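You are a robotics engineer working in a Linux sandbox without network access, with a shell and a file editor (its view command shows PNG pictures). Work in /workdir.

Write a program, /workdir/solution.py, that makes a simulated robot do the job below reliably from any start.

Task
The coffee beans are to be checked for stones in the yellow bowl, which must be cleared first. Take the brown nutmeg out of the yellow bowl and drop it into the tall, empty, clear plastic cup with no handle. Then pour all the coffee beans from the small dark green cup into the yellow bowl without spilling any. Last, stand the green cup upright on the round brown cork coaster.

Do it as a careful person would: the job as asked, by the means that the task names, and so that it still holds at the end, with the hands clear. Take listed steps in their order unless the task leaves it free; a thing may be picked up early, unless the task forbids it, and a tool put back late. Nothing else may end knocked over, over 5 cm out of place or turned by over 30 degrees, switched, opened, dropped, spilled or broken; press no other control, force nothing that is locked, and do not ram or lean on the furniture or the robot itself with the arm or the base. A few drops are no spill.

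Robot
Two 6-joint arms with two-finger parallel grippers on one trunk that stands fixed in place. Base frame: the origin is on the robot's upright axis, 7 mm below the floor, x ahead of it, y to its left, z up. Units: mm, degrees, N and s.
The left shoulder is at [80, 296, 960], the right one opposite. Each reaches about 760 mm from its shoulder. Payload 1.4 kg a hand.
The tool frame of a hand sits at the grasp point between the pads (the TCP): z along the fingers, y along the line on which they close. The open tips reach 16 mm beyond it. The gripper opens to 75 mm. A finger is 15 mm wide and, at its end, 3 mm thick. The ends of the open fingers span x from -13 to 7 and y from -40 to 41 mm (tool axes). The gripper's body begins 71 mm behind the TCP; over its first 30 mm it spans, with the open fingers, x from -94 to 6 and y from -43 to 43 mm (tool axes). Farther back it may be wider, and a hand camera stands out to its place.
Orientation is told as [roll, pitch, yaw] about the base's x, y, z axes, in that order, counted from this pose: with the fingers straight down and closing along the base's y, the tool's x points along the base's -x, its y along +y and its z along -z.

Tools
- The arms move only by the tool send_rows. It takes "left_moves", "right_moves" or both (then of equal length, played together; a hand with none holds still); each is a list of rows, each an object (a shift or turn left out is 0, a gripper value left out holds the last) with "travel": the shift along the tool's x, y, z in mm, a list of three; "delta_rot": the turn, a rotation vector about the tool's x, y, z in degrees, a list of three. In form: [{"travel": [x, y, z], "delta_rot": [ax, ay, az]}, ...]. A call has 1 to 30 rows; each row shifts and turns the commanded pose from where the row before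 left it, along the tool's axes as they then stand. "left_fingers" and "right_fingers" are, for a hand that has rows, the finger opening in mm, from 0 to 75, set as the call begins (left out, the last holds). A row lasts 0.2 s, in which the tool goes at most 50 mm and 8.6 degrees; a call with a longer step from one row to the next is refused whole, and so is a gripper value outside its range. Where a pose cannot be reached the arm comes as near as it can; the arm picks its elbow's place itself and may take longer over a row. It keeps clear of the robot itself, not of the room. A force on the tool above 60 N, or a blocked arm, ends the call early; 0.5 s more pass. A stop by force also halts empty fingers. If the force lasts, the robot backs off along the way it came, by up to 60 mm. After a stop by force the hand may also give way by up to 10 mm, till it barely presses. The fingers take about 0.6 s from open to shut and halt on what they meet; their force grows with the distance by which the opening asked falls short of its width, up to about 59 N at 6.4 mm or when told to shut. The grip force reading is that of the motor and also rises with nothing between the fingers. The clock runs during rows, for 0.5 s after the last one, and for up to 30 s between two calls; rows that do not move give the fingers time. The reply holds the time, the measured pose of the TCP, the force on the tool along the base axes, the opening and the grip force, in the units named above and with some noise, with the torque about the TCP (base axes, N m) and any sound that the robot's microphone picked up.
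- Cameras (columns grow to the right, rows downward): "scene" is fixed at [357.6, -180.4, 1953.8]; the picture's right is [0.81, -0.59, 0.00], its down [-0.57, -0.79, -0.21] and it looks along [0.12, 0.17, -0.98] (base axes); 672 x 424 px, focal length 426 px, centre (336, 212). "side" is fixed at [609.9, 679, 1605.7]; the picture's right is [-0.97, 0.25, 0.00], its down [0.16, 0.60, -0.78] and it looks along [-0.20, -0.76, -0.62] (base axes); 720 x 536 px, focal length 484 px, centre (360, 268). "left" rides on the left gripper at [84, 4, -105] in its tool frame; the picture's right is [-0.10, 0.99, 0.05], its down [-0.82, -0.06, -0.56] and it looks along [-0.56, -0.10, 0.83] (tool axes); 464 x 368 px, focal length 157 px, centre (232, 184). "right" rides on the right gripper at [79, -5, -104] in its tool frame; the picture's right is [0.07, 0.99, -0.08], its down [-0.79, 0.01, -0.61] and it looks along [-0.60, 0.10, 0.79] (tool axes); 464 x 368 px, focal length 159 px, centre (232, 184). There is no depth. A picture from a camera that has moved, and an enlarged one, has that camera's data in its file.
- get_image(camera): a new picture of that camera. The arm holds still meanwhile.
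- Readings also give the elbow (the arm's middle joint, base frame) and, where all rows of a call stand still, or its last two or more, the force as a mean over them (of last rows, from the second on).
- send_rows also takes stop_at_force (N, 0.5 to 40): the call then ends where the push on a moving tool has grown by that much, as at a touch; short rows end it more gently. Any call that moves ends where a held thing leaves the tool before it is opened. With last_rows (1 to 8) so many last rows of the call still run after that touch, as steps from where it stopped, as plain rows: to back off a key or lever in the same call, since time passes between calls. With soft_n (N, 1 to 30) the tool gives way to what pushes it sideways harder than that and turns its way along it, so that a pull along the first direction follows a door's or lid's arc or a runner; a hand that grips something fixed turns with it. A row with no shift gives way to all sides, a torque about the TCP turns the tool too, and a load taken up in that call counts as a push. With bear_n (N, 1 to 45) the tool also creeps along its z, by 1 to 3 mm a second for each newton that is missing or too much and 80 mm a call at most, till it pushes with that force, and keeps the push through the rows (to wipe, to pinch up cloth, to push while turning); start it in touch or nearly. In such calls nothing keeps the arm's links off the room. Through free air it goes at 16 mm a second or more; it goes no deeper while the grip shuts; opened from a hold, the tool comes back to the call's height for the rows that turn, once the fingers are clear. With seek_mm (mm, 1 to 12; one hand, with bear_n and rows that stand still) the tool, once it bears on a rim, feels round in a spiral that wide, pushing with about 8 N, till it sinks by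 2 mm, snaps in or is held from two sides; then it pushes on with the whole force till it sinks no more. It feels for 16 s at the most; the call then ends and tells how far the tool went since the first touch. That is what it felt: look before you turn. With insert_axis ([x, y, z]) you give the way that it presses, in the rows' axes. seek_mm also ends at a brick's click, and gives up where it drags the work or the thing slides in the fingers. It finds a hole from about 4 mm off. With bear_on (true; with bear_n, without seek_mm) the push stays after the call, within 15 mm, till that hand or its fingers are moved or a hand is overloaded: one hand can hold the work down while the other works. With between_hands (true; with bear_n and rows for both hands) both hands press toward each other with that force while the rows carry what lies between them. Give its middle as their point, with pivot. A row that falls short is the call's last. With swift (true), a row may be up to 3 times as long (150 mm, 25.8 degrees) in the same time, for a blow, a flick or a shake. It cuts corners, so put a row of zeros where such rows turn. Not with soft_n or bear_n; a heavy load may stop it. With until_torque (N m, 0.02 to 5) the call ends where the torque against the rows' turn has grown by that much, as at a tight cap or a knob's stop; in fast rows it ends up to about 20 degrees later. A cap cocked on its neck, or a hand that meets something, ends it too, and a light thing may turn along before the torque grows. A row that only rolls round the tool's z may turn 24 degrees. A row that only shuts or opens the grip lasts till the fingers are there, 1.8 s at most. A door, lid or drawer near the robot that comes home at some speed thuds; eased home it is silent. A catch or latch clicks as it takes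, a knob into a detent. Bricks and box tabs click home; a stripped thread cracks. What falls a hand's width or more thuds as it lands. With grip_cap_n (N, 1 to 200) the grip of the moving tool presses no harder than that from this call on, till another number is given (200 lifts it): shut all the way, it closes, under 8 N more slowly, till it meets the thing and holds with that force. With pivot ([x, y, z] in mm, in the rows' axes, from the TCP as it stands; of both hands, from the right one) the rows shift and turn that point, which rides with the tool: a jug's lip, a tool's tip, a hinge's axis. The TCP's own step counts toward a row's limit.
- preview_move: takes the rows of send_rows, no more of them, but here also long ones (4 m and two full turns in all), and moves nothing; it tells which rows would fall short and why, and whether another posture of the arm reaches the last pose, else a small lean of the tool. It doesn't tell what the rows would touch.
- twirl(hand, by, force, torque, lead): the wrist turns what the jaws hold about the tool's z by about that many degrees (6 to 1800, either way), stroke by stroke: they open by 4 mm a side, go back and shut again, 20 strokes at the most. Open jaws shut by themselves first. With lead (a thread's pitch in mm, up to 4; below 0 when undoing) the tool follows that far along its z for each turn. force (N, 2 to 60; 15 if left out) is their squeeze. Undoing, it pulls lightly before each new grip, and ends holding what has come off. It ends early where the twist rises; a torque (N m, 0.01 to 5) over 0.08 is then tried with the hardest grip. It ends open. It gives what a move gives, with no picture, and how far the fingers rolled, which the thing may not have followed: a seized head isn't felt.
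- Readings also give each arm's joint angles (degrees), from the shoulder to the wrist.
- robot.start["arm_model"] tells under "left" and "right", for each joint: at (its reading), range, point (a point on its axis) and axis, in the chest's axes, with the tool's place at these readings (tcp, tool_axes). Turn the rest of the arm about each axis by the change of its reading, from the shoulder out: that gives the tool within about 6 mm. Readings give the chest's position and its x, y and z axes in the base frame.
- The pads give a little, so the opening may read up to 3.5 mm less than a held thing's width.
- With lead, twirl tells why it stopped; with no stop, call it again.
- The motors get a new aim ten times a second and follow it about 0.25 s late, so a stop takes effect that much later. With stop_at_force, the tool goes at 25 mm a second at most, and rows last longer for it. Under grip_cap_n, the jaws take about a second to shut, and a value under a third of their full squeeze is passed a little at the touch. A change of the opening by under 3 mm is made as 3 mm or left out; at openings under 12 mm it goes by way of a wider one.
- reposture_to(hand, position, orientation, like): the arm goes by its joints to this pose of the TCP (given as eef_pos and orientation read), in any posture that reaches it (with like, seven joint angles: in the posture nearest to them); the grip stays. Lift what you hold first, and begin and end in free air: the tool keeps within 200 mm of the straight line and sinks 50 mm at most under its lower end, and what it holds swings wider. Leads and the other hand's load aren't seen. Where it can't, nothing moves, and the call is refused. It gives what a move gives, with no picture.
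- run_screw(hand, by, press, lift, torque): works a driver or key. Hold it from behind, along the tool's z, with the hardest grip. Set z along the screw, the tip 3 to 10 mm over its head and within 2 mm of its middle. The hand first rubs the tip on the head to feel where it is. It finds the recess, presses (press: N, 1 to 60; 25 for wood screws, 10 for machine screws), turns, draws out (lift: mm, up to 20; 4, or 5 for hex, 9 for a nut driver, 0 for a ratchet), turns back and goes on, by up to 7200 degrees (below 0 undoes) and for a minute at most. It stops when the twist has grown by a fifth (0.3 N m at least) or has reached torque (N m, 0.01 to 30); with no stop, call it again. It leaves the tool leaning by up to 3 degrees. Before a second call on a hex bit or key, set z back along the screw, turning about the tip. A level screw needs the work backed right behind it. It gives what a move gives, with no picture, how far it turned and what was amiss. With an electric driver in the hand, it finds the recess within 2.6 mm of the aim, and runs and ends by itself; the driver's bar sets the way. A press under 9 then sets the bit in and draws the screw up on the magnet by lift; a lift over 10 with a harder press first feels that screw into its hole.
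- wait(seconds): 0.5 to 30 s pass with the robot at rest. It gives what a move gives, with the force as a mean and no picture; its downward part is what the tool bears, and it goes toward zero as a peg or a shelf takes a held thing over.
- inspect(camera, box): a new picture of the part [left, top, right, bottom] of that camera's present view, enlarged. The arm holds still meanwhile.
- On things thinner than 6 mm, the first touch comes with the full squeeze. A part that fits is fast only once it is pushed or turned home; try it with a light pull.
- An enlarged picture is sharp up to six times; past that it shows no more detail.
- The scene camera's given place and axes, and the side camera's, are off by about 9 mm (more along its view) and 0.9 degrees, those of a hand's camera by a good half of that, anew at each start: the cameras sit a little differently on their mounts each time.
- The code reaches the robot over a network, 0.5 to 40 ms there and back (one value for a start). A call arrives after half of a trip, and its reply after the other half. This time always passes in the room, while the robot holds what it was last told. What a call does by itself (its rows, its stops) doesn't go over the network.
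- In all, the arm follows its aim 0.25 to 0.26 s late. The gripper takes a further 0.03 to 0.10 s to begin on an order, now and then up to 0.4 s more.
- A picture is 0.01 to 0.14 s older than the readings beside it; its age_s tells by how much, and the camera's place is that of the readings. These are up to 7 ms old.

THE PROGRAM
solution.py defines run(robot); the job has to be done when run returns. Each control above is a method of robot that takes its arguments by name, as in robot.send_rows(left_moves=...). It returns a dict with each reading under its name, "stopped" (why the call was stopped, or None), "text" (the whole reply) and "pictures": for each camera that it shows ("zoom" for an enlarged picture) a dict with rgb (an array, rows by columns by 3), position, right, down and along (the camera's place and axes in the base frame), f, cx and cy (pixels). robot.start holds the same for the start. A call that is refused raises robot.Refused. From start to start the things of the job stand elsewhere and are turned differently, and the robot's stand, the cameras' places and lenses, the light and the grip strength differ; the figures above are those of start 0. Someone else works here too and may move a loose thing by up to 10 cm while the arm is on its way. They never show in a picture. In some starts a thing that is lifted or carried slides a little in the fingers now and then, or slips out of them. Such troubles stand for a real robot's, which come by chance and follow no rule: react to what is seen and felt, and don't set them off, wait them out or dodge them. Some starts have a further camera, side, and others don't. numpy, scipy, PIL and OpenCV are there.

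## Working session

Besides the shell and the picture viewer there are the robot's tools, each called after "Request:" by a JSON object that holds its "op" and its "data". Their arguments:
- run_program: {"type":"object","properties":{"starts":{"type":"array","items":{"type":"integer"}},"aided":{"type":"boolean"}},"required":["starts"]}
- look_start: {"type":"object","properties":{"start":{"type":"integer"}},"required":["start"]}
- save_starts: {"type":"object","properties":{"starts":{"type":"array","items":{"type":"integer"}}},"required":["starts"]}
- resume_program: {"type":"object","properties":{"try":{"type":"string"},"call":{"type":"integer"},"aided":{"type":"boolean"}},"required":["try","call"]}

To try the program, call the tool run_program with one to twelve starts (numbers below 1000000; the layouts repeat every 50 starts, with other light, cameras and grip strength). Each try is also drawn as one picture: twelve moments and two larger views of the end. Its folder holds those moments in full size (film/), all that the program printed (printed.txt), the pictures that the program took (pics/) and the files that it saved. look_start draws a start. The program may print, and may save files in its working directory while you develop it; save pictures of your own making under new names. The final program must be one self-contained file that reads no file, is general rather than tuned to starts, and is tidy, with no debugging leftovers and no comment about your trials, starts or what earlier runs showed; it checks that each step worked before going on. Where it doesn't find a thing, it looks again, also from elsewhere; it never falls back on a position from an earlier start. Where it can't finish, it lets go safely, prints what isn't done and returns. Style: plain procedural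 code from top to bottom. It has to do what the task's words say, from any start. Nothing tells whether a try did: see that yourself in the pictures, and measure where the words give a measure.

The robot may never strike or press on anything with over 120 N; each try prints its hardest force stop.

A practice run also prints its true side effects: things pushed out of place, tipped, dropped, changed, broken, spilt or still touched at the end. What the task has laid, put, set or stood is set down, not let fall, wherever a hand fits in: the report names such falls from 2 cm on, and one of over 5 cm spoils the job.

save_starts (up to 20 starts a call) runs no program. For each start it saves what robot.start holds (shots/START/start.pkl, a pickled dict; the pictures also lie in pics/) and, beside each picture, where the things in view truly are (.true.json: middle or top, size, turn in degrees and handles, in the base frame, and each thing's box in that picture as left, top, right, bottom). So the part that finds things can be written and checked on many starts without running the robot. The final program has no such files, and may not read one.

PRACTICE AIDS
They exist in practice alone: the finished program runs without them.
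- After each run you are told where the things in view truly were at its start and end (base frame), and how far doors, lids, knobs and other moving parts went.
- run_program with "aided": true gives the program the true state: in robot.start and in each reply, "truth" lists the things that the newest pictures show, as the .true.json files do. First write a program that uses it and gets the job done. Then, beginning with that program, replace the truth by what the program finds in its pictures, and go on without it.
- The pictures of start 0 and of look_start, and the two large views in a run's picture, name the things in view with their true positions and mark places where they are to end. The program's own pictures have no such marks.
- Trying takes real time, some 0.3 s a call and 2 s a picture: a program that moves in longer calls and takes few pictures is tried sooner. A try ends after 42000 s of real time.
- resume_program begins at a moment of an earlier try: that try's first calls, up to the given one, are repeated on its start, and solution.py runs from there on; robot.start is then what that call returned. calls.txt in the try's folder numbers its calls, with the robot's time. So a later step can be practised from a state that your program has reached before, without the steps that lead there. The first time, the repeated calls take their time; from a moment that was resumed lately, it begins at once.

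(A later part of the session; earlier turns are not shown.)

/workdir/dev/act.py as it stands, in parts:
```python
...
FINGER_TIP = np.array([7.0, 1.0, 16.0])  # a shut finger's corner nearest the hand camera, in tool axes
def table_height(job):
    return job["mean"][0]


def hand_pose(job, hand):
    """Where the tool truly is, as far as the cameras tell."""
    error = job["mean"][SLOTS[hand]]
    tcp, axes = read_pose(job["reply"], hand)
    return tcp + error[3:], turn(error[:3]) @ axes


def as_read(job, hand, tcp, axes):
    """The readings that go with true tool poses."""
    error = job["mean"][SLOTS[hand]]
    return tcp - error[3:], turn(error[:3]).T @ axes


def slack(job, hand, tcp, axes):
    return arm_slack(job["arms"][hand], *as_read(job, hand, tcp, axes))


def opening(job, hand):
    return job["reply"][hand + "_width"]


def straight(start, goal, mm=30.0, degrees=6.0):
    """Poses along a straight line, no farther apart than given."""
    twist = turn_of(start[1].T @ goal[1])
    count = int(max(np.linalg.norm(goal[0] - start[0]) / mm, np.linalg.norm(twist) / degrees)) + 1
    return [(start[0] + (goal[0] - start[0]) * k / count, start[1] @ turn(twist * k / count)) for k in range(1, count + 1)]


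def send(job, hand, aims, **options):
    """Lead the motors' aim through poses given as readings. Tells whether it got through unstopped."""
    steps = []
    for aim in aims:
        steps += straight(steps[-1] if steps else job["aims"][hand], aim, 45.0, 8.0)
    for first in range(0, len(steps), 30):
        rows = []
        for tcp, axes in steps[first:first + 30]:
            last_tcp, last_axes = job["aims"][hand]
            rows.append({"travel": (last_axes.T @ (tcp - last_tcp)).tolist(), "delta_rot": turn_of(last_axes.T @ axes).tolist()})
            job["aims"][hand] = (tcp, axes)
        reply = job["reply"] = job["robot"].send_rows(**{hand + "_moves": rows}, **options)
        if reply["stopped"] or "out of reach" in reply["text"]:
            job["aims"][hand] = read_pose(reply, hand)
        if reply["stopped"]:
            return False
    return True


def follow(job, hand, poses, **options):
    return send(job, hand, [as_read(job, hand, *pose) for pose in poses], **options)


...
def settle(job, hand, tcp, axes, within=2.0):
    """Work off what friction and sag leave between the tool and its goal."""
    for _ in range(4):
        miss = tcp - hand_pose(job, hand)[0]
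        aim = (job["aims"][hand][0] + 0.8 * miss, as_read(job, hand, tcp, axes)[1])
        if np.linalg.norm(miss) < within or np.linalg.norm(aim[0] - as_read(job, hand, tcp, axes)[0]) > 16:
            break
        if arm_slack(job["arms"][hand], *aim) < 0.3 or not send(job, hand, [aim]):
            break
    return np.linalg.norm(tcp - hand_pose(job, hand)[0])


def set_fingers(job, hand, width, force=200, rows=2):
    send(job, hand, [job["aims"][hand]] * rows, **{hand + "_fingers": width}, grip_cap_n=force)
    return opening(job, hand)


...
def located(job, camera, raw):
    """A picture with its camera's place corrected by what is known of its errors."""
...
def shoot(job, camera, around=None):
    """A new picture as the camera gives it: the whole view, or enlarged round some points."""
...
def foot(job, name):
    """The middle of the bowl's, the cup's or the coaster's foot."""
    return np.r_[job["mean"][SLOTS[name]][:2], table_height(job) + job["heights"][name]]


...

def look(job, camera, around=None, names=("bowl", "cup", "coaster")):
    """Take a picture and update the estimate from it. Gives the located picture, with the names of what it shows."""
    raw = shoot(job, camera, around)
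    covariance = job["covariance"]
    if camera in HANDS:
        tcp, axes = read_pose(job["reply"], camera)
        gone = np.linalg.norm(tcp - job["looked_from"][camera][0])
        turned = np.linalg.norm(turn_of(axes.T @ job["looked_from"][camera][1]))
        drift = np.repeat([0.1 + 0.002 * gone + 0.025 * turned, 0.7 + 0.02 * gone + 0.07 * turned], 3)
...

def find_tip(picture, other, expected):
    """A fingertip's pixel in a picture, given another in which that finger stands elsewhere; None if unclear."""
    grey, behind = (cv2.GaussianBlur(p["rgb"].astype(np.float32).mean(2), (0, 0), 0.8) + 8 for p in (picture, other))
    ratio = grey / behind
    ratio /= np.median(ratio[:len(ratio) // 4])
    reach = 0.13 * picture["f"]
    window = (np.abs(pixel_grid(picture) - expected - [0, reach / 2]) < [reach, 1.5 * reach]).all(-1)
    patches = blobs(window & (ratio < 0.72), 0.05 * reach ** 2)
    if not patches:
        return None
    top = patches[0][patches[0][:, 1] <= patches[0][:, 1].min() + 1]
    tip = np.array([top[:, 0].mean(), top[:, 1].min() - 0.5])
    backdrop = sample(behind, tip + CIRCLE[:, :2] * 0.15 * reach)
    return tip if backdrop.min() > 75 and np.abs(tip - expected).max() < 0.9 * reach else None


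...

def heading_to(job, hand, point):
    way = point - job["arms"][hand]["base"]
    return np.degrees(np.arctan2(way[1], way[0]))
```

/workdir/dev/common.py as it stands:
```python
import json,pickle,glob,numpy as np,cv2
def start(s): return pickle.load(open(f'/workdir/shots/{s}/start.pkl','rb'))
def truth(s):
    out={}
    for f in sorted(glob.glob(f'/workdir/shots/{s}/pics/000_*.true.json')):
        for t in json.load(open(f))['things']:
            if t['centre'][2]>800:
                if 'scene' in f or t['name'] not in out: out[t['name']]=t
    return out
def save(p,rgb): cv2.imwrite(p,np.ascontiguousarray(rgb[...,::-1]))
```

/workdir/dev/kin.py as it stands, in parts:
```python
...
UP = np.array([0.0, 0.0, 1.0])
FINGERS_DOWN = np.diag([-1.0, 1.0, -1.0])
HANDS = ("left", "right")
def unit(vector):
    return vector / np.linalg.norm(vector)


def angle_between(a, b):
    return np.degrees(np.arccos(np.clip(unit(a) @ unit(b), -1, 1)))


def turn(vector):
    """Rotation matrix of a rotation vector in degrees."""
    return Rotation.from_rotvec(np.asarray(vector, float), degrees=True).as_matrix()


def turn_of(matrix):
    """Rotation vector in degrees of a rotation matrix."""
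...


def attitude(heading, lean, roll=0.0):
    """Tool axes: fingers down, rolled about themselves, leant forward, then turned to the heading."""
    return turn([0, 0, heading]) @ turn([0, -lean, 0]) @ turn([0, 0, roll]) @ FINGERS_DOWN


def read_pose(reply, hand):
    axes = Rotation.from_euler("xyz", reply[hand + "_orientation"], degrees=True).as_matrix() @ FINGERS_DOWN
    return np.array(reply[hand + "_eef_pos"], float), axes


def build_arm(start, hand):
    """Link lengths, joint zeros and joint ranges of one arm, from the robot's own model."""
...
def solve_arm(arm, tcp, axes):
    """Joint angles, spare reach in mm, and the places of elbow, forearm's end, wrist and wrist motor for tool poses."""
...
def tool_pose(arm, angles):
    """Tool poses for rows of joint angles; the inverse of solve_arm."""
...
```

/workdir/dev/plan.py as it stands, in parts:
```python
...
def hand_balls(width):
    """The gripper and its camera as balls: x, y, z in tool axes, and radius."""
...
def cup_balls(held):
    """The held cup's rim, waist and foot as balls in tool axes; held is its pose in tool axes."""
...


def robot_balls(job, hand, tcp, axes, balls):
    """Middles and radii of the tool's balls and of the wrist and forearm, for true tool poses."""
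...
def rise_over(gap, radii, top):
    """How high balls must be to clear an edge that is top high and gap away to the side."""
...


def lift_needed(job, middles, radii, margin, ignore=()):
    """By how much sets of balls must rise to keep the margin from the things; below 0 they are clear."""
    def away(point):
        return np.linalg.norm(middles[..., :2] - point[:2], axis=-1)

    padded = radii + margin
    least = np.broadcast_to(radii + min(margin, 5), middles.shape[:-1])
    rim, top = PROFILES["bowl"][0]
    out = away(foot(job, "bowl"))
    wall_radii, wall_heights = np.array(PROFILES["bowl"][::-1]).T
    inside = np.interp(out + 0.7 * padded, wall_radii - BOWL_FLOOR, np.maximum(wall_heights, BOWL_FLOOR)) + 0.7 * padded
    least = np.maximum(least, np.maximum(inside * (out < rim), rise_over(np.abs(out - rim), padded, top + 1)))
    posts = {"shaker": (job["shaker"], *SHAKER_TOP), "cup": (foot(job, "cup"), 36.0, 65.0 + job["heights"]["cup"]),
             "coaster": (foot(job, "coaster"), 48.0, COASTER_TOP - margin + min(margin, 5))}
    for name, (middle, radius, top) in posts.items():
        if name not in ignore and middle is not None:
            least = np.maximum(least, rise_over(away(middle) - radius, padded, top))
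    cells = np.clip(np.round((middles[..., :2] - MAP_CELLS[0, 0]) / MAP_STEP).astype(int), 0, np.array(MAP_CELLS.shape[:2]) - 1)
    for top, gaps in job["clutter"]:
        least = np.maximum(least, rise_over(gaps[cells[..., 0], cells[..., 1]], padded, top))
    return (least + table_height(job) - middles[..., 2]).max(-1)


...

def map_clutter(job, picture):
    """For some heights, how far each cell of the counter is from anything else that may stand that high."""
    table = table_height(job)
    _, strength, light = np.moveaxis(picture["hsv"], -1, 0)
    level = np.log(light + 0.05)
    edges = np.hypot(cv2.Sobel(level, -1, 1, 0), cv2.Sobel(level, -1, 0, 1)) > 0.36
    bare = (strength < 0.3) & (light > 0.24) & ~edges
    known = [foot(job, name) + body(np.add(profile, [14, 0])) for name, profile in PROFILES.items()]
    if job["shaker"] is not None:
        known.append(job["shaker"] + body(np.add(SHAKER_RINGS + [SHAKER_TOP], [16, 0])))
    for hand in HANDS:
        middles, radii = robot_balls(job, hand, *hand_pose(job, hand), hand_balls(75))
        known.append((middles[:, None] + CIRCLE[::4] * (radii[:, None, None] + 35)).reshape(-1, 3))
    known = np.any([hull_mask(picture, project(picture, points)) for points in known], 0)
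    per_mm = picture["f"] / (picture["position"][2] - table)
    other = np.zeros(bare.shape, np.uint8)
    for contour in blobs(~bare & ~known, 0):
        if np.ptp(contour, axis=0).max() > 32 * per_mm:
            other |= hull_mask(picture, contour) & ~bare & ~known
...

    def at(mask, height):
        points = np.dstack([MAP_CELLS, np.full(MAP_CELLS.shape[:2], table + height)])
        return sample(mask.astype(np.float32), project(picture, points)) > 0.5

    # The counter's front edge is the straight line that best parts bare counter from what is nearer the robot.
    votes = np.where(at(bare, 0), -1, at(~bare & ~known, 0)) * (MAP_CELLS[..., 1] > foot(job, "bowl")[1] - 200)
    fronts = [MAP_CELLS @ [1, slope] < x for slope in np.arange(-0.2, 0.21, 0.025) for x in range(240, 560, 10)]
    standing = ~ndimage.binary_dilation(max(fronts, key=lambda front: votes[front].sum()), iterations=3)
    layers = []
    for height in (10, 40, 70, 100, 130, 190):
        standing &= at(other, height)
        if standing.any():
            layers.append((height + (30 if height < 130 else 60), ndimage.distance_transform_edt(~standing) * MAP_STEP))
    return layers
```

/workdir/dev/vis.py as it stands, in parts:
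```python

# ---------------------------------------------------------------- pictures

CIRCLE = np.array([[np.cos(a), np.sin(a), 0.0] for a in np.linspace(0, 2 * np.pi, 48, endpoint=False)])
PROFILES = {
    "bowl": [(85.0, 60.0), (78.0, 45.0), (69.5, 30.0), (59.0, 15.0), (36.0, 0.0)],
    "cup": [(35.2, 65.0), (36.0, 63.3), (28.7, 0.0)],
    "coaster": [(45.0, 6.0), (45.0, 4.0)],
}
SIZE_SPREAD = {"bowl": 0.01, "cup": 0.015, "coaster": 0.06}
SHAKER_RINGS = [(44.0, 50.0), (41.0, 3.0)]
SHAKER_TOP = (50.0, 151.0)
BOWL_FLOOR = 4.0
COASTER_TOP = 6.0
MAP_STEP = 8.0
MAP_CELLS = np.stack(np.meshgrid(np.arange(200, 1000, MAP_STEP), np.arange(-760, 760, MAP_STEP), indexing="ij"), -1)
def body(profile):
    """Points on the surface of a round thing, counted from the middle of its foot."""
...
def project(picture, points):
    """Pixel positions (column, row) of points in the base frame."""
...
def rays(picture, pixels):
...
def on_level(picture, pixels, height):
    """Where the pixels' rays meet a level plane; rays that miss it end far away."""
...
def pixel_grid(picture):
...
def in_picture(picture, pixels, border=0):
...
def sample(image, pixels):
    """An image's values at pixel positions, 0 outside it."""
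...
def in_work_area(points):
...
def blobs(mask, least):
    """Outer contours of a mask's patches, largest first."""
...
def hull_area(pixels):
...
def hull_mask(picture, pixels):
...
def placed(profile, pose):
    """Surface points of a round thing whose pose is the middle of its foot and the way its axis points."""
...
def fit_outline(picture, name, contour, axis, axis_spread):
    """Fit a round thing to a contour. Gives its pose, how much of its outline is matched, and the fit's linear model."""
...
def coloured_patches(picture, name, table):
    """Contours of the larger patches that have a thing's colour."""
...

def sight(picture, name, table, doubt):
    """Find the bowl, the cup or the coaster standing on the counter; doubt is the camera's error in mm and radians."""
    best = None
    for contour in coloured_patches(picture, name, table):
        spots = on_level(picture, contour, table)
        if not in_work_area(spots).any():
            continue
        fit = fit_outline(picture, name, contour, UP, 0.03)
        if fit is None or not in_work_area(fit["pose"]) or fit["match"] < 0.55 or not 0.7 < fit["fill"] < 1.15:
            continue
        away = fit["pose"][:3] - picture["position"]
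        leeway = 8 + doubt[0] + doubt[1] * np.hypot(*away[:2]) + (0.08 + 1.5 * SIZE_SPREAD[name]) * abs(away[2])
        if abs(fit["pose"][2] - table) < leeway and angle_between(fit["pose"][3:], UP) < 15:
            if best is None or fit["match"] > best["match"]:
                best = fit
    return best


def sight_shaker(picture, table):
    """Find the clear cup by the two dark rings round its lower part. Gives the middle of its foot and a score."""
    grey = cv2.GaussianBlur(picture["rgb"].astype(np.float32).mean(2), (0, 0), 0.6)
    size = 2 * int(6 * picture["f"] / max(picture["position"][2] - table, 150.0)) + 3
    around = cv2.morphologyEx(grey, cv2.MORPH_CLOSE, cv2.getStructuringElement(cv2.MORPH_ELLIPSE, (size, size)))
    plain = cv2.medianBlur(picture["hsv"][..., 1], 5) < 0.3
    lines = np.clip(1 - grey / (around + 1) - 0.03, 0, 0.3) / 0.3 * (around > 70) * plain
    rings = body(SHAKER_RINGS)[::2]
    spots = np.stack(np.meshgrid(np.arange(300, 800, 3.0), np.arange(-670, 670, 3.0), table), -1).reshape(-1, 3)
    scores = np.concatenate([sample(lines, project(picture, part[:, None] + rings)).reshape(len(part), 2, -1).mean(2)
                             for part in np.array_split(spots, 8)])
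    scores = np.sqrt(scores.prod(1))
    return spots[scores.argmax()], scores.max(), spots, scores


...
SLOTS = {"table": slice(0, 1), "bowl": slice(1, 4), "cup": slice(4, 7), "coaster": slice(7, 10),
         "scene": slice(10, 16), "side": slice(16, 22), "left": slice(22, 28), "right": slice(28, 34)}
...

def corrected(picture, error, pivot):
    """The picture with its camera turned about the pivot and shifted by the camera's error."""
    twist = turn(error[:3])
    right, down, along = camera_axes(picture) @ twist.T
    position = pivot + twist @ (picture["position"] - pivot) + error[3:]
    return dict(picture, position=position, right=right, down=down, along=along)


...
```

View /workdir/dev/m.png

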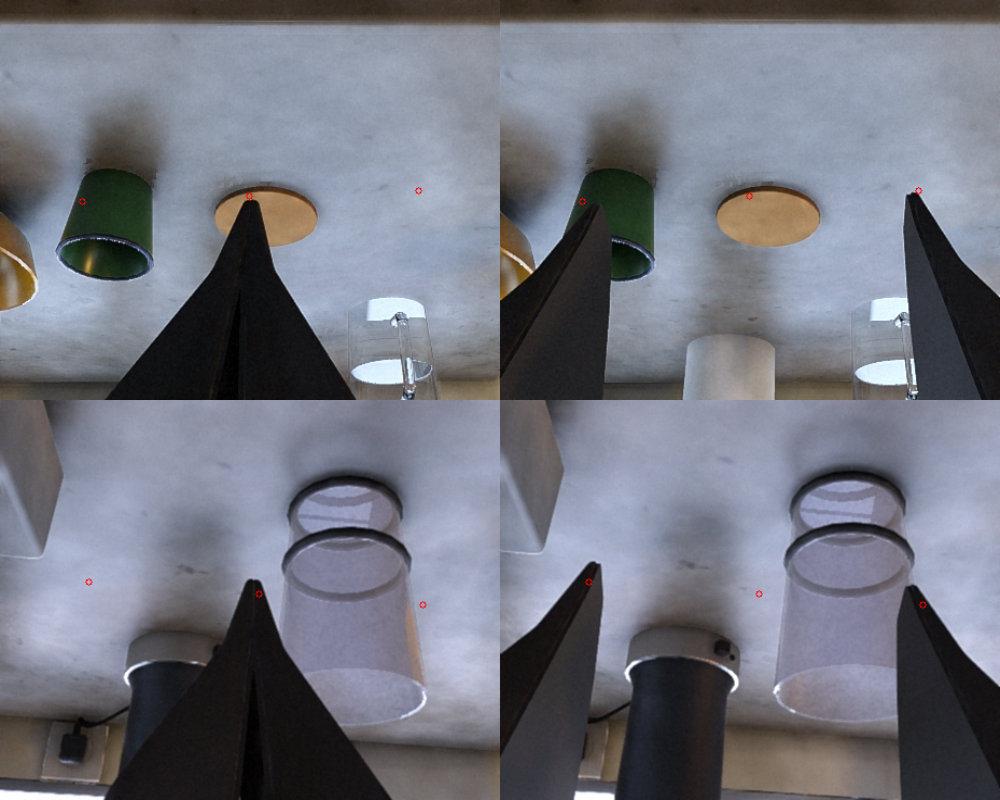

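```bash
cd /workdir/dev; python3 - <<'E'
import re
def sub(f,a,b):
    s=open(f).read(); assert a in s,(f,a); open(f,'w').write(s.replace(a,b))
def cut(f,a,b,new):
    s=open(f).read(); i=s.index(a); j=s.index(b,i) if b else len(s); open(f,'w').write(s[:i]+new+s[j:])

cut('kin.py','def attitude','def read_pose','''def about(axis, degrees):
    """Rotation matrices about one axis, for an angle or an array of angles."""
    vectors = np.multiply.outer(degrees, axis)
    return turn(vectors.reshape(-1, 3)).reshape(np.shape(degrees) + (3, 3))


def attitude(heading, lean):
    """Tool axes: fingers down, leant forward, then turned to the heading. Leant forward, the camera is below the fingers."""
    return about(UP, heading) @ about([0, -1, 0], lean) @ FINGERS_DOWN


''')

sub('vis.py','SIZE_SPREAD = {"bowl": 0.01, "cup": 0.015, "coaster": 0.06}','SIZE_SPREAD = {"bowl": 0.01, "cup": 0.01, "coaster": 0.06, "shaker": 0.01, "nutmeg": 0.01}\nTHINGS = tuple(SIZE_SPREAD)\nNUTMEG_MIDDLE = 9.0')
cut('vis.py','def sight(picture','def sight_shaker','''def sight_round(picture, name, level, doubt):
    """Find the bowl, the cup or the coaster standing on a level; doubt is the camera's error in mm and radians."""
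    best = None
    for contour in coloured_patches(picture, name, level):
        if not in_work_area(on_level(picture, contour, level)).any():
            continue
        fit = fit_outline(picture, name, contour, UP, 0.03)
        if fit is None or not in_work_area(fit["pose"]) or fit["match"] < 0.55 or not 0.7 < fit["fill"] < 1.15:
            continue
        away = fit["pose"][:3] - picture["position"]
        if name != "cup" and angle_between(away + UP * PROFILES[name][0][1], -UP) > 72:
            continue
        leeway = 8 + doubt[0] + doubt[1] * np.hypot(*away[:2]) + (0.08 + 1.5 * SIZE_SPREAD[name]) * abs(away[2])
        if abs(fit["pose"][2] - level) < leeway and angle_between(fit["pose"][3:], UP) < 15:
            if best is None or fit["match"] > best["match"]:
                best = fit
    return best


def bearing(picture, middle, height, noise, match):
    """A sighting that tells only the line of sight to a point that is some height above a thing's foot."""
    across = np.linalg.svd([middle - picture["position"]])[2][1:] / (1.4 * noise)
    return {"pose": np.r_[middle - UP * height, UP], "eye": picture["position"], "match": match,
            "gaps": np.zeros(4), "slopes": np.c_[np.r_[across, -across], np.zeros((4, 3))]}


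def sight_nutmeg(picture, level):
    """Find the nutmeg: a compact brown patch of its size that is darker than what surrounds it."""
    hue, strength, light = np.moveaxis(picture["hsv"], -1, 0)
    green = cv2.GaussianBlur(picture["rgb"][..., 1].astype(np.float32), (0, 0), 0.7)
    size = 2 * int(22 * picture["f"] / max(picture["position"][2] - level, 130.0)) + 1
    darker = green < 0.72 * cv2.morphologyEx(green, cv2.MORPH_CLOSE, np.ones((size, size), np.uint8))
    brown = darker & (hue > 5) & (hue < 37) & (strength > 0.25) & (strength < 0.76) & (light > 0.12) & ~picture["hidden"]
    best = None
    for contour in blobs(brown, 20):
        patch = hull_mask(picture, contour)
        middle = on_level(picture, pixel_grid(picture)[patch].mean(0), level + NUTMEG_MIDDLE)
        ball = middle + 11.5 * np.vstack([CIRCLE @ about([1, 0, 0], angle) for angle in range(0, 180, 20)])
        width = np.sqrt(patch.sum() / max(hull_area(project(picture, ball)), 1))
        sides = cv2.minAreaRect(contour)[1]
        match = brown[patch].mean() * min(width, 1 / width) * min(1, 1.6 * min(sides) / max(sides))
        if in_work_area(middle) and np.percentile(light[patch], 80) > 0.27 and match > (best["match"] if best else 0.55):
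            best = bearing(picture, middle, NUTMEG_MIDDLE, 2.0, match)
    return best


''')
cut('vis.py','def sight_shaker','# ------------------------------------------------','''def sight_shaker(picture, level):
    """Find the tall clear cup by the two dark rings round its lower part."""
    grey = cv2.GaussianBlur(picture["rgb"].astype(np.float32).mean(2), (0, 0), 0.6)
    size = 2 * int(6 * picture["f"] / max(picture["position"][2] - level, 150.0)) + 3
    around = cv2.morphologyEx(grey, cv2.MORPH_CLOSE, cv2.getStructuringElement(cv2.MORPH_ELLIPSE, (size, size)))
    plain = cv2.medianBlur(picture["hsv"][..., 1], 5) < 0.3
    lines = np.clip(1 - grey / (around + 1) - 0.03, 0, 0.3) / 0.3 * (around > 70) * plain
    rings = body(SHAKER_RINGS)[::2]
    spots = np.stack(np.meshgrid(np.arange(300, 820, 3.0), np.arange(-670, 670, 3.0), level), -1).reshape(-1, 3)
    spots = spots[in_picture(picture, project(picture, spots)) & ((spots - picture["position"]) @ picture["along"] > 50)]
    best = None
    for first in range(0, len(spots), 8000):
        part = spots[first:first + 8000]
        scores = np.sqrt(sample(lines, project(picture, part[:, None] + rings)).reshape(len(part), 2, -1).mean(2).prod(1))
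        if scores.max() > (best["match"] if best else 0.43):
            best = bearing(picture, part[scores.argmax()] + UP * 26, 26, 3.0, scores.max())
    return best


def sight(picture, name, level, doubt):
    if name in PROFILES:
        return sight_round(picture, name, level, doubt)
    return sight_nutmeg(picture, level) if name == "nutmeg" else sight_shaker(picture, level)


''')
cut('vis.py','SLOTS = ','def corrected','''SLOTS = {"table": slice(0, 1), "bowl": slice(1, 4), "cup": slice(4, 7), "coaster": slice(7, 10), "shaker": slice(10, 13),
         "nutmeg": slice(13, 16), "scene": slice(16, 22), "side": slice(22, 28), "left": slice(28, 34), "right": slice(34, 40)}


def first_belief(shoulder_height):
    """Mean and covariance of the counter's height, each thing's x, y and size, and each camera's turn and shift."""
    mean, spread = np.zeros(40), np.zeros(40)
    mean[0], spread[0] = shoulder_height - 80, 10
    for name in THINGS:
        mean[SLOTS[name]], spread[SLOTS[name]] = [0, 0, 1], [900, 900, SIZE_SPREAD[name]]
    for camera in ("scene", "side"):
        spread[SLOTS[camera]] = [0.7, 0.7, 0.7, 8, 8, 14]
    for hand in HANDS:
        spread[SLOTS[hand]] = [3, 3, 3, 8, 8, 8]
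    return mean, np.diag(spread ** 2)


''')

cut('act.py','def hand_pose','def as_read','''def as_true(job, hand, tcp, axes):
    """The true tool poses that go with readings, as far as the cameras tell."""
    error = job["mean"][SLOTS[hand]]
    return tcp + error[3:], turn(error[:3]) @ axes


def hand_pose(job, hand):
    return as_true(job, hand, *read_pose(job["reply"], hand))


''')
cut('act.py','def send(','def follow','''def send(job, hand, aims, **options):
    """Lead the motors' aim through poses given as readings. Tells whether it got through unstopped."""
    aims = list(aims)
    while aims:
        rows = []
        while aims and len(rows) < 30:
            last_tcp, last_axes = job["aims"][hand]
            steps = straight((last_tcp, last_axes), aims[0], 45.0, 8.0)
            if len(steps) == 1:
                aims.pop(0)
            tcp, axes = job["aims"][hand] = steps[0]
            rows.append({"travel": (last_axes.T @ (tcp - last_tcp)).tolist(), "delta_rot": turn_of(last_axes.T @ axes).tolist()})
        reply = job["reply"] = job["robot"].send_rows(**{hand + "_moves": rows}, **options)
        if reply["stopped"] or "out of reach" in reply["text"]:
            job["aims"][hand] = read_pose(reply, hand)
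        if reply["stopped"]:
            return False
    return True


''')
sub('act.py','axes)[0]) > 16:','axes)[0]) > 24:')
sub('act.py','def look(job, camera, around=None, names=("bowl", "cup", "coaster")):','def look(job, camera, names, around=None):')
sub('act.py','''    """The middle of the bowl's, the cup's or the coaster's foot."""''','''    """The middle of a thing's foot."""''')
cut('act.py','def find_tip','def heading_to','''def find_tip(picture, other, point):
    """A fingertip's pixel in a picture, given another in which that finger stands elsewhere; None if unclear."""
    near, behind = (cv2.GaussianBlur(p["rgb"].astype(np.float32), (0, 0), 0.8).max(2) + 8 for p in (picture, other))
    behind = sample(behind, project(other, other["position"] + 500 * rays(picture, pixel_grid(picture)))) + 1
    ratio = near / behind
    ratio /= np.median(ratio[:len(ratio) // 4])
    expected, reach = project(picture, point), 0.13 * picture["f"]
    window = (np.abs(pixel_grid(picture) - expected - [0, reach / 2]) < [reach, 1.5 * reach]).all(-1)
    patches = blobs(window & (ratio < 0.72), 0.05 * reach ** 2)
    if not patches:
        return None
    top = patches[0][patches[0][:, 1] <= patches[0][:, 1].min() + 1]
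    tip = np.array([top[:, 0].mean(), top[:, 1].min() - 0.5])
    backdrop = sample(behind, tip + CIRCLE[:, :2] * 0.15 * reach)
    return tip if backdrop.min() > 70 and np.abs(tip - expected).max() < 0.9 * reach else None


def calibrate_mount(job, hand):
    """Find how the hand camera sits from where it sees the fingertips, shut and open. Tells whether it could."""
    sights = []
    for width in (0, 75):
        half = set_fingers(job, hand, width) / 2
        tcp, axes = hand_pose(job, hand)
        picture = located(job, hand, shoot(job, hand, tcp + np.array([[7, -58, 16], [7, 58, 16]]) @ axes.T))
        sights += [(picture, tcp + axes @ ((FINGER_TIP + [0, half, 0]) * [1, side, 1])) for side in ((-1, 1) if width else (0,))]
    found = [find_tip(picture, sights[0 if k else 1][0], tip) for k, (picture, tip) in enumerate(sights)]
    if any(pixel is None for pixel in found):
        return False
    fit = least_squares(lambda shift: np.ravel([project(picture, tip - axes @ shift) for picture, tip in sights]) - np.ravel(found), np.zeros(3))
    if np.abs(fit.fun).max() > 0.009 * picture["f"] or np.linalg.norm(fit.x) > 18:
        return False
    job["mounts"][hand] = job["mounts"][hand] + fit.x
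    return True


def new_job(robot):
    """Everything that the steps share: the arms, their aims, the last reply and the estimate."""
    arms = {hand: build_arm(robot.start, hand) for hand in HANDS}
    poses = {hand: read_pose(robot.start, hand) for hand in HANDS}
    mean, covariance = first_belief(arms["left"]["base"][2])
    return {"robot": robot, "reply": robot.start, "arms": arms, "aims": dict(poses), "looked_from": dict(poses),
            "mounts": {hand: np.zeros(3) for hand in HANDS}, "mean": mean, "covariance": covariance,
            "heights": dict.fromkeys(THINGS, 0.0), "known": set(), "clutter": [], "counter": None, "holder": None, "held": None}


''')

cut('plan.py','def lift_needed','def map_clutter','''def map_cell(points):
    cells = np.clip(np.round((points[..., :2] - MAP_CELLS[0, 0]) / MAP_STEP).astype(int), 0, np.array(MAP_CELLS.shape[:2]) - 1)
    return cells[..., 0], cells[..., 1]


def lift_needed(job, middles, radii, margin, ignore=()):
    """By how much sets of balls must rise to keep the margin from things, and half of it from the counter."""
    def away(name):
        return np.hypot(middles[..., 0] - foot(job, name)[0], middles[..., 1] - foot(job, name)[1])

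    padded = radii + margin
    rim, top = PROFILES["bowl"][0]
    out = away("bowl")
    wall_radii, wall_heights = np.array(PROFILES["bowl"][::-1]).T
    inside = np.interp(out + 0.7 * padded, wall_radii - BOWL_FLOOR, np.maximum(wall_heights, BOWL_FLOOR)) + 0.7 * padded
    least = np.maximum(radii + margin / 2, np.maximum(inside * (out < rim), rise_over(np.abs(out - rim), padded, top + 1)))
    posts = {"shaker": SHAKER_TOP, "cup": (36.0, 65.0 + job["heights"]["cup"]), "coaster": (48.0, COASTER_TOP - margin / 2)}
    for name, (radius, top) in posts.items():
        if name in job["known"] and name not in ignore:
            least = np.maximum(least, rise_over(away(name) - radius, padded, top))
    cells = map_cell(middles)
    for top, gaps in job["clutter"]:
        near = gaps[cells] < padded
        least[near] = np.maximum(least[near], rise_over(gaps[cells][near], np.broadcast_to(padded, near.shape)[near], top))
    return (least + table_height(job) - middles[..., 2]).max(-1)


def pose_cost(job, hand, tcp, axes, shifts, balls, ignore=()):
    """How awkward tool poses are, each with some shifts: by nearness to the arm's limits and to things. Infinite if impossible."""
    tcp, axes = np.broadcast_arrays(tcp[..., None], axes)
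    places = np.array([tcp[..., 0] + shift for shift in shifts])
    spare = np.min([slack(job, hand, place, axes) for place in places], 0)
    cost, possible = np.full(spare.shape, np.inf), spare > 1
    if possible.any():
        middles, radii = robot_balls(job, hand, places[:, possible], np.repeat([axes[possible]], len(shifts), 0), balls)
        cost[possible] = 120 / spare[possible]
        for margin, price in ((0, np.inf), (6, 60), (12, 30), (20, 12), (30, 5)):
            cost[possible] += np.where(lift_needed(job, middles, radii, margin, ignore).max(0) > 0, price, 0)
    return cost


''')
sub('plan.py','''    """For some heights, how far each cell of the counter is from anything else that may stand that high."""''','''    """Note how far each cell is from the counter's front edge and, for some heights, from anything else that may stand that high."""''')
sub('plan.py','''    if job["shaker"] is not None:
        known.append(job["shaker"] + body(np.add(SHAKER_RINGS + [SHAKER_TOP], [16, 0])))
''','''    known.append(foot(job, "shaker") + body(np.add(SHAKER_RINGS + [SHAKER_TOP], [16, 0])))
''')
cut('plan.py','    standing = ~ndimage.binary_dilation',None,'''    job["counter"] = ndimage.distance_transform_edt(~max(fronts, key=lambda front: votes[front].sum())) * MAP_STEP
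    standing = job["counter"] > 24
    for name, shadow in (("bowl", 135), ("cup", 70)):
        standing &= np.linalg.norm(MAP_CELLS - foot(job, name)[:2], axis=-1) > shadow
    job["clutter"] = []
    for height in (10, 40, 70, 100, 130, 190):
        standing = ndimage.binary_opening(standing & at(other, height), np.ones((4, 4)))
        if standing.any():
            job["clutter"].append((height + (30 if height < 130 else 60), ndimage.distance_transform_edt(~standing) * MAP_STEP))


def choose_route(job, hand, goal):
    """Readings along a short, smooth way to a pose that keeps clear of things and keeps a held cup from tipping."""
    arm, held = job["arms"][hand], job["held"] if job["holder"] == hand else None
    first, last = (solve_arm(arm, *pose)[0] for pose in (job["aims"][hand], as_read(job, hand, *goal)))
    low, high = np.min([first, last, arm["range"][:, 0] + 5], 0), np.max([first, last, arm["range"][:, 1] - 5], 0)
    balls = hand_balls(opening(job, hand)) if held is None else np.r_[hand_balls(opening(job, hand)), cup_balls(held)]

    def route(bends, part):
        part = part[:, None]
        bulge = 6.75 * part * (1 - part) * ((1 - part) * bends[:, None, :6] + part * bends[:, None, 6:])
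        angles = np.clip(first + (last - first) * part + bulge, low, high)
        tcp, axes = tool_pose(arm, angles.reshape(-1, 6))
        return tcp.reshape(len(bends), -1, 3), axes.reshape(len(bends), -1, 3, 3), angles

    def cost(bends):
        tcp, axes, angles = route(bends, np.linspace(0, 1, 24))
        total = np.linalg.norm(np.diff(tcp, axis=1), axis=-1).sum(1) + 2 * np.linalg.norm(np.diff(angles, axis=1), axis=-1).sum(1)
        solved, spare, _ = solve_arm(arm, tcp, axes)
        total += 100 * (np.maximum(4 - spare, 0) + np.abs(solved - angles).max(-1)).sum(1)
        tcp, axes = as_true(job, hand, tcp, axes)
        middles, radii = robot_balls(job, hand, tcp, axes, balls)
        for margin, price in ((12, 20), (36, 2)):
            total += price * np.maximum(lift_needed(job, middles, radii, margin, () if held is None else ("cup",)), 0).sum(1)
        if held is not None:
            tilt = np.degrees(np.arccos(np.clip((axes @ held[3:])[..., 2], -1, 1)))
            total += 20 * np.maximum(tilt - np.interp(range(24), [0, 9, 14, 23], [tilt[0, 0], 15, 15, tilt[0, -1]]) - 8, 0).sum(1)
        return total

    dice = np.random.default_rng(0)
    best, spread = np.zeros((1, 12)), np.full(12, 12.0)
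    for _ in range(12):
        tries = np.r_[best, best.mean(0) + spread * dice.standard_normal((40, 12))]
        best = tries[np.argsort(cost(tries))[:8]]
        spread = 0.6 * spread + 0.4 * best.std(0)
    part = np.linspace(0, 1, 100)
    tcp, _, angles = route(best[:1], part)
    effort = np.maximum(np.linalg.norm(np.diff(tcp[0], axis=0), axis=1) / 26, np.linalg.norm(np.diff(angles[0], axis=0), axis=1) / 7)
    effort = np.r_[0, np.cumsum(effort + 1e-6)]
    eased = (1 - np.cos(np.linspace(0, np.pi, int(1.3 * effort[-1]) + 3)[1:])) / 2
    tcp, axes, _ = route(best[:1], np.interp(eased * effort[-1], effort, part))
    return list(zip(tcp[0], axes[0]))


def travel(job, hand, tcp, axes):
    return send(job, hand, choose_route(job, hand, (tcp, axes)))


# ---------------------------------------------------------------- planning grips and the pour

HEADINGS = np.arange(-180, 180, 5.0)
POURING_GRIPS = [(-44, 49, 4), (-36, 49, 4)]  # lean, height of the TCP above the cup's foot, and how far it is short of its axis
REACHING_GRIPS = [(40, 48, 4), (48, 47, 4), (55, 47, 4), (60, 50, 6), (64, 54, 8)]
POUR_TILTS = np.arange(45, 136, 10.0)


def grip_pose(lean, height, short):
    """The cup's pose in tool axes for a grip."""
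    axes = attitude(0, lean)
    return np.r_[axes.T @ [short * np.sign(lean), 0, -height], axes.T @ UP]


def upright(held):
    """Tool axes that keep the held cup upright, with the fingers pointing ahead."""
    side = unit(np.cross(held[3:], [0, 0, 1]))
    return np.array([np.cross(side, held[3:]), side, held[3:]])


def standing_poses(job, hand, held, spots):
    """For each spot, the cost and the tool axes of the best way to hold the cup as it stands there."""
    axes = about(UP, HEADINGS) @ upright(held)
    tcp = np.reshape(spots, (-1, 1, 3)) - axes @ held[:3]
    cost = pose_cost(job, hand, tcp, axes, [0 * UP, 20 * UP, 10 * UP - 60 * axes[..., 2]], hand_balls(75), ("cup",))
    return cost.min(1), axes[cost.argmin(1)]


def plan_pour(job, hand, held):
    """Cost, tilts and tool poses of the pour that keeps the cup's lip lowest over the middle of the bowl."""
    balls = np.r_[hand_balls(68), cup_balls(held)]
    bowl, level = foot(job, "bowl"), upright(held)
    inward = unit((job["arms"][hand]["base"] - bowl) * [1, 1, 0])

    def poses(tilt, spout, heading, short):
        tipped = about(UP, heading) @ about([0, 1, 0], tilt)
        axes = tipped @ about(UP, spout) @ level
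        tcp = bowl + short[..., None] * inward - 12 * about(UP, heading)[..., 0] - tipped @ [34, 0, 65] - axes @ held[:3]
        middles = tcp[..., None, :] + balls[:, :3] @ np.swapaxes(axes, -1, -2)
        return tcp, axes, np.maximum(lift_needed(job, middles, balls[:, 3], 14, ("cup",)), 48)

    choices = [POUR_TILTS, np.arange(-70, 71, 10.0), np.arange(-180, 180, 10.0), np.array([0.0, 10.0, 20.0])]
    spout, heading, short = np.meshgrid(*choices[1:], indexing="ij")
    change = -1.5 * np.abs(np.mgrid[-1:2, -1:2, -1:2]).sum(0)
    totals = []
    for tilt in POUR_TILTS:
        tcp, axes, lip = poses(tilt, spout, heading, short)
        awkward = pose_cost(job, hand, tcp + lip[..., None] * UP, axes, [0 * UP, 8 * UP], balls[:0], ("cup",))
        cost = np.minimum(awkward / 3, np.inf if tilt < 130 else 60) + (lip + short + 0.1 * np.abs(spout)) * (1 if 80 < tilt < 120 else 0.2)
        totals.append(cost + (ndimage.grey_erosion(totals[-1], structure=change, mode="nearest") if totals else 0))
    if not np.isfinite(totals[-1].min()):
        return np.inf, [], []
    cells, path = np.moveaxis(np.indices(spout.shape), 0, -1), []
    for total in totals[::-1]:
        steps = np.abs(cells - path[0]) if path else 0 * cells
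        path.insert(0, np.unravel_index(np.where(steps.max(-1) < 2, total + 1.5 * steps.sum(-1), np.inf).argmin(), total.shape))
    tilts = np.arange(POUR_TILTS[0], POUR_TILTS[-1] + 1)
    smooth = [ndimage.uniform_filter1d(np.interp(tilts, POUR_TILTS, values[index]), 11, mode="nearest")
              for values, index in zip(choices[1:], np.transpose(path))]
    tcp, axes, lip = poses(tilts, *smooth)
    tcp += UP * ndimage.uniform_filter1d(ndimage.maximum_filter1d(lip, 5), 9, mode="nearest")[:, None]
    possible = np.cumprod(slack(job, hand, tcp, axes) > 0.5).sum()
    if possible == 0 or tilts[possible - 1] < 120:
        return np.inf, [], []
    return totals[-1].min() / 5, tilts[:possible], list(zip(tcp, axes))[:possible]


def free_spots(job):
    """Spots on the bare counter where the cup may stand for a while."""
    spots = np.c_[MAP_CELLS[::3, ::3].reshape(-1, 2), np.full(MAP_CELLS[::3, ::3, 0].size, table_height(job))]
    free = (job["counter"][map_cell(spots)] > 75) & in_work_area(spots) & (np.linalg.norm(spots - foot(job, "bowl"), axis=1) < 420)
    for name, gap in (("bowl", 150), ("coaster", 100), ("shaker", 150)):
        free &= np.linalg.norm(spots - foot(job, name), axis=1) > gap
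    for _, gaps in job["clutter"]:
        free &= gaps[map_cell(spots)] > 70
    return spots[free]
''')
E
cat > off.py <<'E'
from common import *
import time,sys,types,os
for f in ('kin.py','vis.py','act.py','plan.py','steps.py'):
    if os.path.exists(f): exec(compile(open(f).read(),f,'exec'))
np.set_printoptions(precision=1,suppress=True,linewidth=220)
NM={'bowl':'yellow bowl','cup':'coffee bean cup','coaster':'coaster','shaker':'shaker cup','nutmeg':'nutmeg'}
def room(s):
    T=truth(s);b=np.array(T['yellow bowl']['centre']);R=turn([0,0,T['yellow bowl']['yaw']+86])
    return {n:((b+R@(np.array(p+(0,))-[557,-72,0]))[:2],r,h) for n,p,r,h in[('tin',(519,497),45,90),('jug',(716,478),52,150),('handle',(640,473),15,130),('roll',(884,289),58,240),('frother',(812,-419),60,150)]}
def scene_job(s,true=False):
    d=start(s);job=new_job(types.SimpleNamespace(start=d,get_image=lambda camera:d))
    look(job,'scene',list(PROFILES));p=look(job,'scene',['shaker']);map_clutter(job,p)
    if true:
        T=truth(s);job['known']=set(THINGS);job['mean'][0]=T['yellow bowl']['foot_top_z'][0]
        for n in THINGS: job['mean'][SLOTS[n]][:2]=T[NM[n]]['centre'][:2]
    return job,p
def pics(pat):
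    for f in sorted(glob.glob(f'/workdir/runs/{pat}*/pics.pkl')):
        for e in pickle.load(open(f,'rb')): e['run']=f.split('/')[3]; yield e
def grid(ims,cols,w,name='m.png'):
    h=int(w*ims[0].shape[0]/ims[0].shape[1]);ims=[cv2.resize(i,(w,h),interpolation=cv2.INTER_AREA) for i in ims]
    ims+=[0*ims[0]]*(-len(ims)%cols);save(name,np.vstack([np.hstack(ims[i:i+cols]) for i in range(0,len(ims),cols)]))
E
cat > t5.py <<'E'
exec(open('off.py').read())
for s in map(int,sys.argv[1:]) if sys.argv[1:] else range(50):
    job,p=scene_job(s,True);t=time.time();o=f'{s:2d}'
    for h in HANDS:
        c=[standing_poses(job,h,grip_pose(*g),[foot(job,'cup'),foot(job,'coaster')+6*UP])[0] for g in POURING_GRIPS+REACHING_GRIPS]
        c=np.minimum(np.array(c),999).astype(int)
        if h=='right' and ok and c[:2,0].min()>900: continue
        cost,T,P=plan_pour(job,h,grip_pose(*POURING_GRIPS[0]));hd=grip_pose(*POURING_GRIPS[0])
        lip=[int((P[i][0]+placed([(34,65)],hd)@P[i][1].T)[:,2].min()-table_height(job)) for i in(45,55,65,75)] if len(P) else []
        o+=f' {h[0]} cup {c[:2,0]} {c[2:,0].min()} co {c[:2,1]} {c[2:,1].min()} pour {cost:.0f} {lip} {T[-1] if len(T) else ""}';ok=cost<999 and c[:,0].min()<900
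    print(o,flush=True)
print(time.time()-t)
E
python3 t5.py
```

```text
 0 l cup [7 7] 1 co [999 999] 1 pour 74 [68, 56, 48, 51] 135.0
 1 l cup [8 8] 1 co [6 7] 2 pour 76 [68, 56, 48, 52] 135.0 r cup [ 8 13] 1 co [999 999] 3 pour 72 [68, 55, 48, 51] 135.0
 2 l cup [6 7] 2 co [6 6] 1 pour 72 [68, 56, 48, 51] 135.0
 3 l cup [999 999] 3 co [8 8] 2 pour 77 [68, 56, 48, 52] 135.0
 4 l cup [999 999] 54 co [999 999] 3 pour inf []  r cup [ 41 999] 2 co [999 999] 2 pour 71 [48, 49, 48, 51] 135.0
 5 l cup [6 8] 1 co [ 9 17] 1 pour 75 [68, 56, 48, 51] 135.0
 6 l cup [7 8] 1 co [9 9] 1 pour 76 [68, 56, 48, 52] 135.0
 7 l cup [13 11] 1 co [8 9] 1 pour 76 [68, 56, 48, 51] 135.0 r cup [11 28] 1 co [999 999] 10 pour 71 [68, 56, 48, 51] 135.0
 8 l cup [999 999] 2 co [45 34] 1 pour inf []  r cup [999 999] 999 co [999 999] 999 pour 77 [68, 56, 48, 52] 135.0
 9 l cup [ 9 14] 1 co [6 7] 1 pour 74 [68, 56, 48, 51] 135.0
10 l cup [7 9] 1 co [6 7] 1 pour 73 [68, 55, 48, 51] 135.0
11 l cup [999 999] 2 co [6 7] 1 pour inf []  r cup [999 999] 58 co [999 999] 999 pour 75 [68, 56, 48, 51] 135.0
12 l cup [12 13] 1 co [6 7] 1 pour inf []  r cup [8 9] 1 co [999 999] 5 pour 73 [68, 55, 48, 51] 135.0
13 l cup [12  8] 1 co [ 9 12] 1 pour 73 [68, 55, 48, 51] 135.0
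14 l cup [11 16] 1 co [6 6] 2 pour 74 [68, 56, 48, 51] 135.0
15 l cup [5 6] 2 co [21 32] 1 pour 74 [68, 56, 48, 51] 135.0 r cup [15 27] 1 co [999 999] 999 pour 72 [68, 55, 48, 51] 135.0
16 l cup [5 5] 2 co [7 8] 1 pour 72 [68, 56, 48, 51] 135.0
17 l cup [999 999] 4 co [6 7] 2 pour 76 [68, 56, 48, 52] 135.0
18 l cup [5 5] 2 co [5 5] 2 pour 72 [68, 56, 48, 51] 135.0 r cup [12 12] 1 co [999 999] 999 pour 72 [68, 55, 48, 51] 135.0
19 l cup [7 7] 1 co [5 6] 2 pour 73 [68, 55, 48, 51] 135.0
20 l cup [8 9] 1 co [10 20] 1 pour 77 [68, 56, 48, 52] 135.0 r cup [10 13] 1 co [999 999] 999 pour 72 [68, 55, 48, 51] 135.0
21 l cup [10 11] 1 co [5 6] 2 pour 74 [68, 56, 48, 51] 135.0
22 l cup [999 999] 4 co [6 6] 2 pour 75 [68, 56, 48, 51] 135.0
23 l cup [5 6] 2 co [ 28 999] 1 pour 73 [68, 55, 48, 51] 135.0
24 l cup [19 14] 1 co [11 19] 1 pour 73 [68, 55, 48, 51] 135.0
25 l cup [19 44] 1 co [5 6] 2 pour 73 [68, 55, 48, 51] 135.0
26 l cup [999 999] 3 co [10 15] 1 pour inf []  r cup [999 999] 60 co [999 999] 999 pour 72 [68, 56, 48, 51] 135.0
27 l cup [7 7] 1 co [5 6] 2 pour 75 [68, 56, 48, 51] 135.0
28 l cup [ 9 15] 4 co [17 23] 1 pour 73 [68, 55, 48, 51] 135.0
29 l cup [999 999] 6 co [6 7] 1 pour 74 [68, 56, 48, 51] 135.0
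30 l cup [999 999] 1 co [ 7 10] 1 pour inf []  r cup [999 999] 3 co [999 999] 5 pour 72 [68, 56, 48, 51] 135.0
31 l cup [999 999] 3 co [999 999] 2 pour 76 [68, 56, 48, 51] 135.0
32 l cup [7 7] 1 co [15 22] 1 pour 76 [68, 56, 48, 52] 135.0
33 l cup [6 7] 1 co [7 8] 1 pour 78 [68, 56, 48, 52] 135.0 r cup [7 9] 1 co [999 999] 23 pour 71 [68, 56, 48, 51] 135.0
34 l cup [7 8] 1 co [6 6] 2 pour 75 [68, 56, 48, 51] 135.0 r cup [72 98] 1 co [999 999] 999 pour 73 [68, 55, 48, 51] 135.0
35 l cup [999 999] 4 co [999 999] 2 pour inf []  r cup [999 999] 58 co [999 999] 999 pour 73 [68, 55, 48, 51] 135.0
36 l cup [999 999] 999 co [11 15] 1 pour inf []  r cup [999 999] 57 co [999 999] 6 pour 72 [68, 56, 48, 51] 135.0
37 l cup [6 7] 1 co [7 9] 1 pour 74 [68, 56, 48, 51] 135.0
38 l cup [11 12] 1 co [ 7 11] 1 pour 78 [68, 56, 48, 52] 135.0
39 l cup [6 6] 2 co [13 13] 1 pour 72 [68, 56, 48, 51] 135.0
40 l cup [999 999] 2 co [999 999] 12 pour inf []  r cup [999 999] 2 co [999 999] 999 pour 72 [68, 56, 48, 51] 135.0
41 l cup [ 19 999] 1 co [5 6] 2 pour 73 [68, 55, 48, 51] 135.0
42 l cup [5 6] 2 co [26 29] 1 pour 75 [68, 56, 48, 51] 135.0 r cup [26 33] 1 co [999 999] 999 pour 72 [68, 55, 48, 51] 135.0
43 l cup [999 999] 2 co [ 8 11] 1 pour 74 [68, 56, 48, 51] 135.0
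44 l cup [16 15] 1 co [6 7] 2 pour 74 [68, 56, 48, 51] 135.0
45 l cup [999 999] 11 co [999 999] 1 pour 80 [68, 55, 48, 52] 135.0
46 l cup [19 43] 1 co [6 6] 2 pour 78 [68, 56, 48, 52] 135.0
47 l cup [14 15] 1 co [999 999] 6 pour inf []  r cup [10 16] 1 co [999 999] 999 pour 72 [68, 55, 48, 51] 135.0
48 l cup [6 7] 1 co [999 999] 2 pour 80 [68, 55, 48, 52] 135.0 r cup [ 43 999] 1 co [999 999] 999 pour 72 [68, 55, 48, 51] 135.0
49 l cup [999 999] 50 co [999 999] 5 pour inf []  r cup [999 999] 109 co [999 999] 999 pour 73 [68, 55, 48, 51] 135.0
0.3848557472229004
```

```bash
cd /workdir/dev; cat > t6.py <<'E'
exec(open('off.py').read())
src=open('plan.py').read();i=src.index('def plan_pour');j=src.index('def free_spots')
exec(src[i:j].replace("    if not np.isfinite(totals","    print('tot',np.array([t.min() for t in totals]))\n    if not np.isfinite(totals").replace("    possible = np","    print([s[::10] for s in smooth],slack(job,hand,tcp,axes)[::5])\n    possible = np"))
for s in (0,12,8,40):
    job,p=scene_job(s,True);h='left';print(s,np.linalg.norm(foot(job,'bowl')[:2]-[60,300]),job['arms'][h]['range'].tolist())
    for g in (POURING_GRIPS[0],REACHING_GRIPS[0],REACHING_GRIPS[2]):
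        hd=grip_pose(*g);cost,T,P=plan_pour(job,h,hd);print('GRIP',g,cost)
        for i in range(0,len(P),15): print('  ',T[i],int((P[i][0]+placed([(34,65)],hd)@P[i][1].T)[:,2].min()-table_height(job)),solve_arm(job['arms'][h],*P[i])[0])
E
python3 t6.py | cut -c1-260
```

```text
0 620.8002899483859 [[-148.0, 173.0], [-88.0, 118.0], [2.0, 175.0], [-88.0, 88.0], [2.0, 178.0], [-118.0, 118.0]]
tot [ 24.7  47.8  68.9  88.1 168.  233.4 286.6 338.1 350.9 371.8]
[array([-70. , -68.6, -60. , -50. , -40. , -30. , -21.4, -20. , -20. , -20. ]), array([90., 90., 90., 90., 90., 90., 90., 90., 90., 90.]), array([0. , 0. , 0. , 0. , 0. , 0. , 0. , 0. , 1.4, 8.6])] [16.6 18.6 22.  27.2 33.4 34.6 33.9 34.4 35.7 37.6 40.1 43.1 4
GRIP (-44, 49, 4) 74.35096095736542
   45.0 104 [  47.9   51.4   45.4   37.6  104.8 -101.4]
   60.0 97 [ 45.8  44.7  58.3  25.2  96.8 -90.8]
   75.0 84 [ 42.3  44.7  55.6  27.9  86.  -73.3]
   90.0 68 [ 37.2  44.1  57.8  25.2  70.6 -58.3]
   105.0 50 [ 31.3  44.1  64.5  14.9  52.7 -44.9]
   120.0 51 [ 27.6  41.   81.8 -15.3  43.  -30.6]
   135.0 78 [ 24.8  40.5  93.6 -48.5  38.7 -10.6]
tot [ 27.4  52.   73.7  93.  193.6 305.6 423.6 568.3 624.2 687. ]
[array([-70. , -70. , -70. , -70. , -70. , -70. , -70. , -68.6, -60. , -51.4]), array([100. , 100. , 101.4, 110. , 120. , 130. , 140. , 150. , 160. , 168.6]), array([18.6, 10. ,  1.4,  0. ,  0. ,  0. ,  0. ,  0. ,  1.4,  8.6])] [16.9 28.7 34.4 32.2 28.8 24.1 1
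GRIP (40, 48, 4) 137.3992259319554
   45.0 96 [ 39.4  49.8  43.2  42.4 101.9  79.8]
   60.0 93 [36.8 42.  64.3 18.7 93.5 85.8]
   75.0 85 [37.1 38.  82.  -5.5 97.8 99. ]
   90.0 100 [ 40.3  36.7  91.9 -24.8 113.  111.1]
   105.0 112 [ 44.5  41.7  94.  -44.6 131.7 115.5]
   120.0 130 [ 47.9  51.2  86.5 -63.8 148.  113.7]
   135.0 142 [ 49.7  61.8  75.8 -85.1 155.  110.3]
tot [ 23.3  45.4  65.9  84.7 171.6 263.7 373.1 494.6 535.6 624.5]
[array([-70. , -68.6, -60. , -50. , -40. , -31.4, -31.4, -37.3, -31.4, -30. ]), array([80. , 80. , 80. , 80. , 80. , 78.6, 70. , 61.4, 60. , 60. ]), array([0., 0., 0., 0., 0., 0., 0., 0., 0., 0.])] [ 29.   38.7  45.3  39.9  33.9  28.3  23.1  18.4  14.1  10.3  
GRIP (55, 47, 4) 124.89292219250535
   45.0 104 [ 40.6  45.7  52.4  30.1 102.3  66. ]
   60.0 97 [37.6 41.6 62.4 21.9 93.3 78.1]
   75.0 84 [34.3 44.1 58.7 28.7 83.  94.9]
   90.0 81 [ 30.1  48.2  52.2  36.   67.8 107.7]
   105.0 101 [ 25.1  54.7  42.4  39.9  46.  107. ]
   120.0 119 [ 22.1  59.4  41.3  29.3  27.2 112. ]
12 719.7569034055873 [[-148.0, 173.0], [-88.0, 118.0], [2.0, 175.0], [-88.0, 88.0], [2.0, 178.0], [-118.0, 118.0]]
tot [inf inf inf inf inf inf inf inf inf inf]
GRIP (-44, 49, 4) inf
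tot [inf inf inf inf inf inf inf inf inf inf]
GRIP (40, 48, 4) inf
tot [inf inf inf inf inf inf inf inf inf inf]
GRIP (55, 47, 4) inf
8 705.5451792762814 [[-148.0, 173.0], [-88.0, 118.0], [2.0, 175.0], [-88.0, 88.0], [2.0, 178.0], [-118.0, 118.0]]
tot [inf inf inf inf inf inf inf inf inf inf]
GRIP (-44, 49, 4) inf
tot [inf inf inf inf inf inf inf inf inf inf]
GRIP (40, 48, 4) inf
tot [inf inf inf inf inf inf inf inf inf inf]
GRIP (55, 47, 4) inf
40 719.3809839021324 [[-148.0, 173.0], [-88.0, 118.0], [2.0, 175.0], [-88.0, 88.0], [2.0, 178.0], [-118.0, 118.0]]
tot [inf inf inf inf inf inf inf inf inf inf]
GRIP (-44, 49, 4) inf
tot [inf inf inf inf inf inf inf inf inf inf]
GRIP (40, 48, 4) inf
tot [inf inf inf inf inf inf inf inf inf inf]
GRIP (55, 47, 4) inf
```

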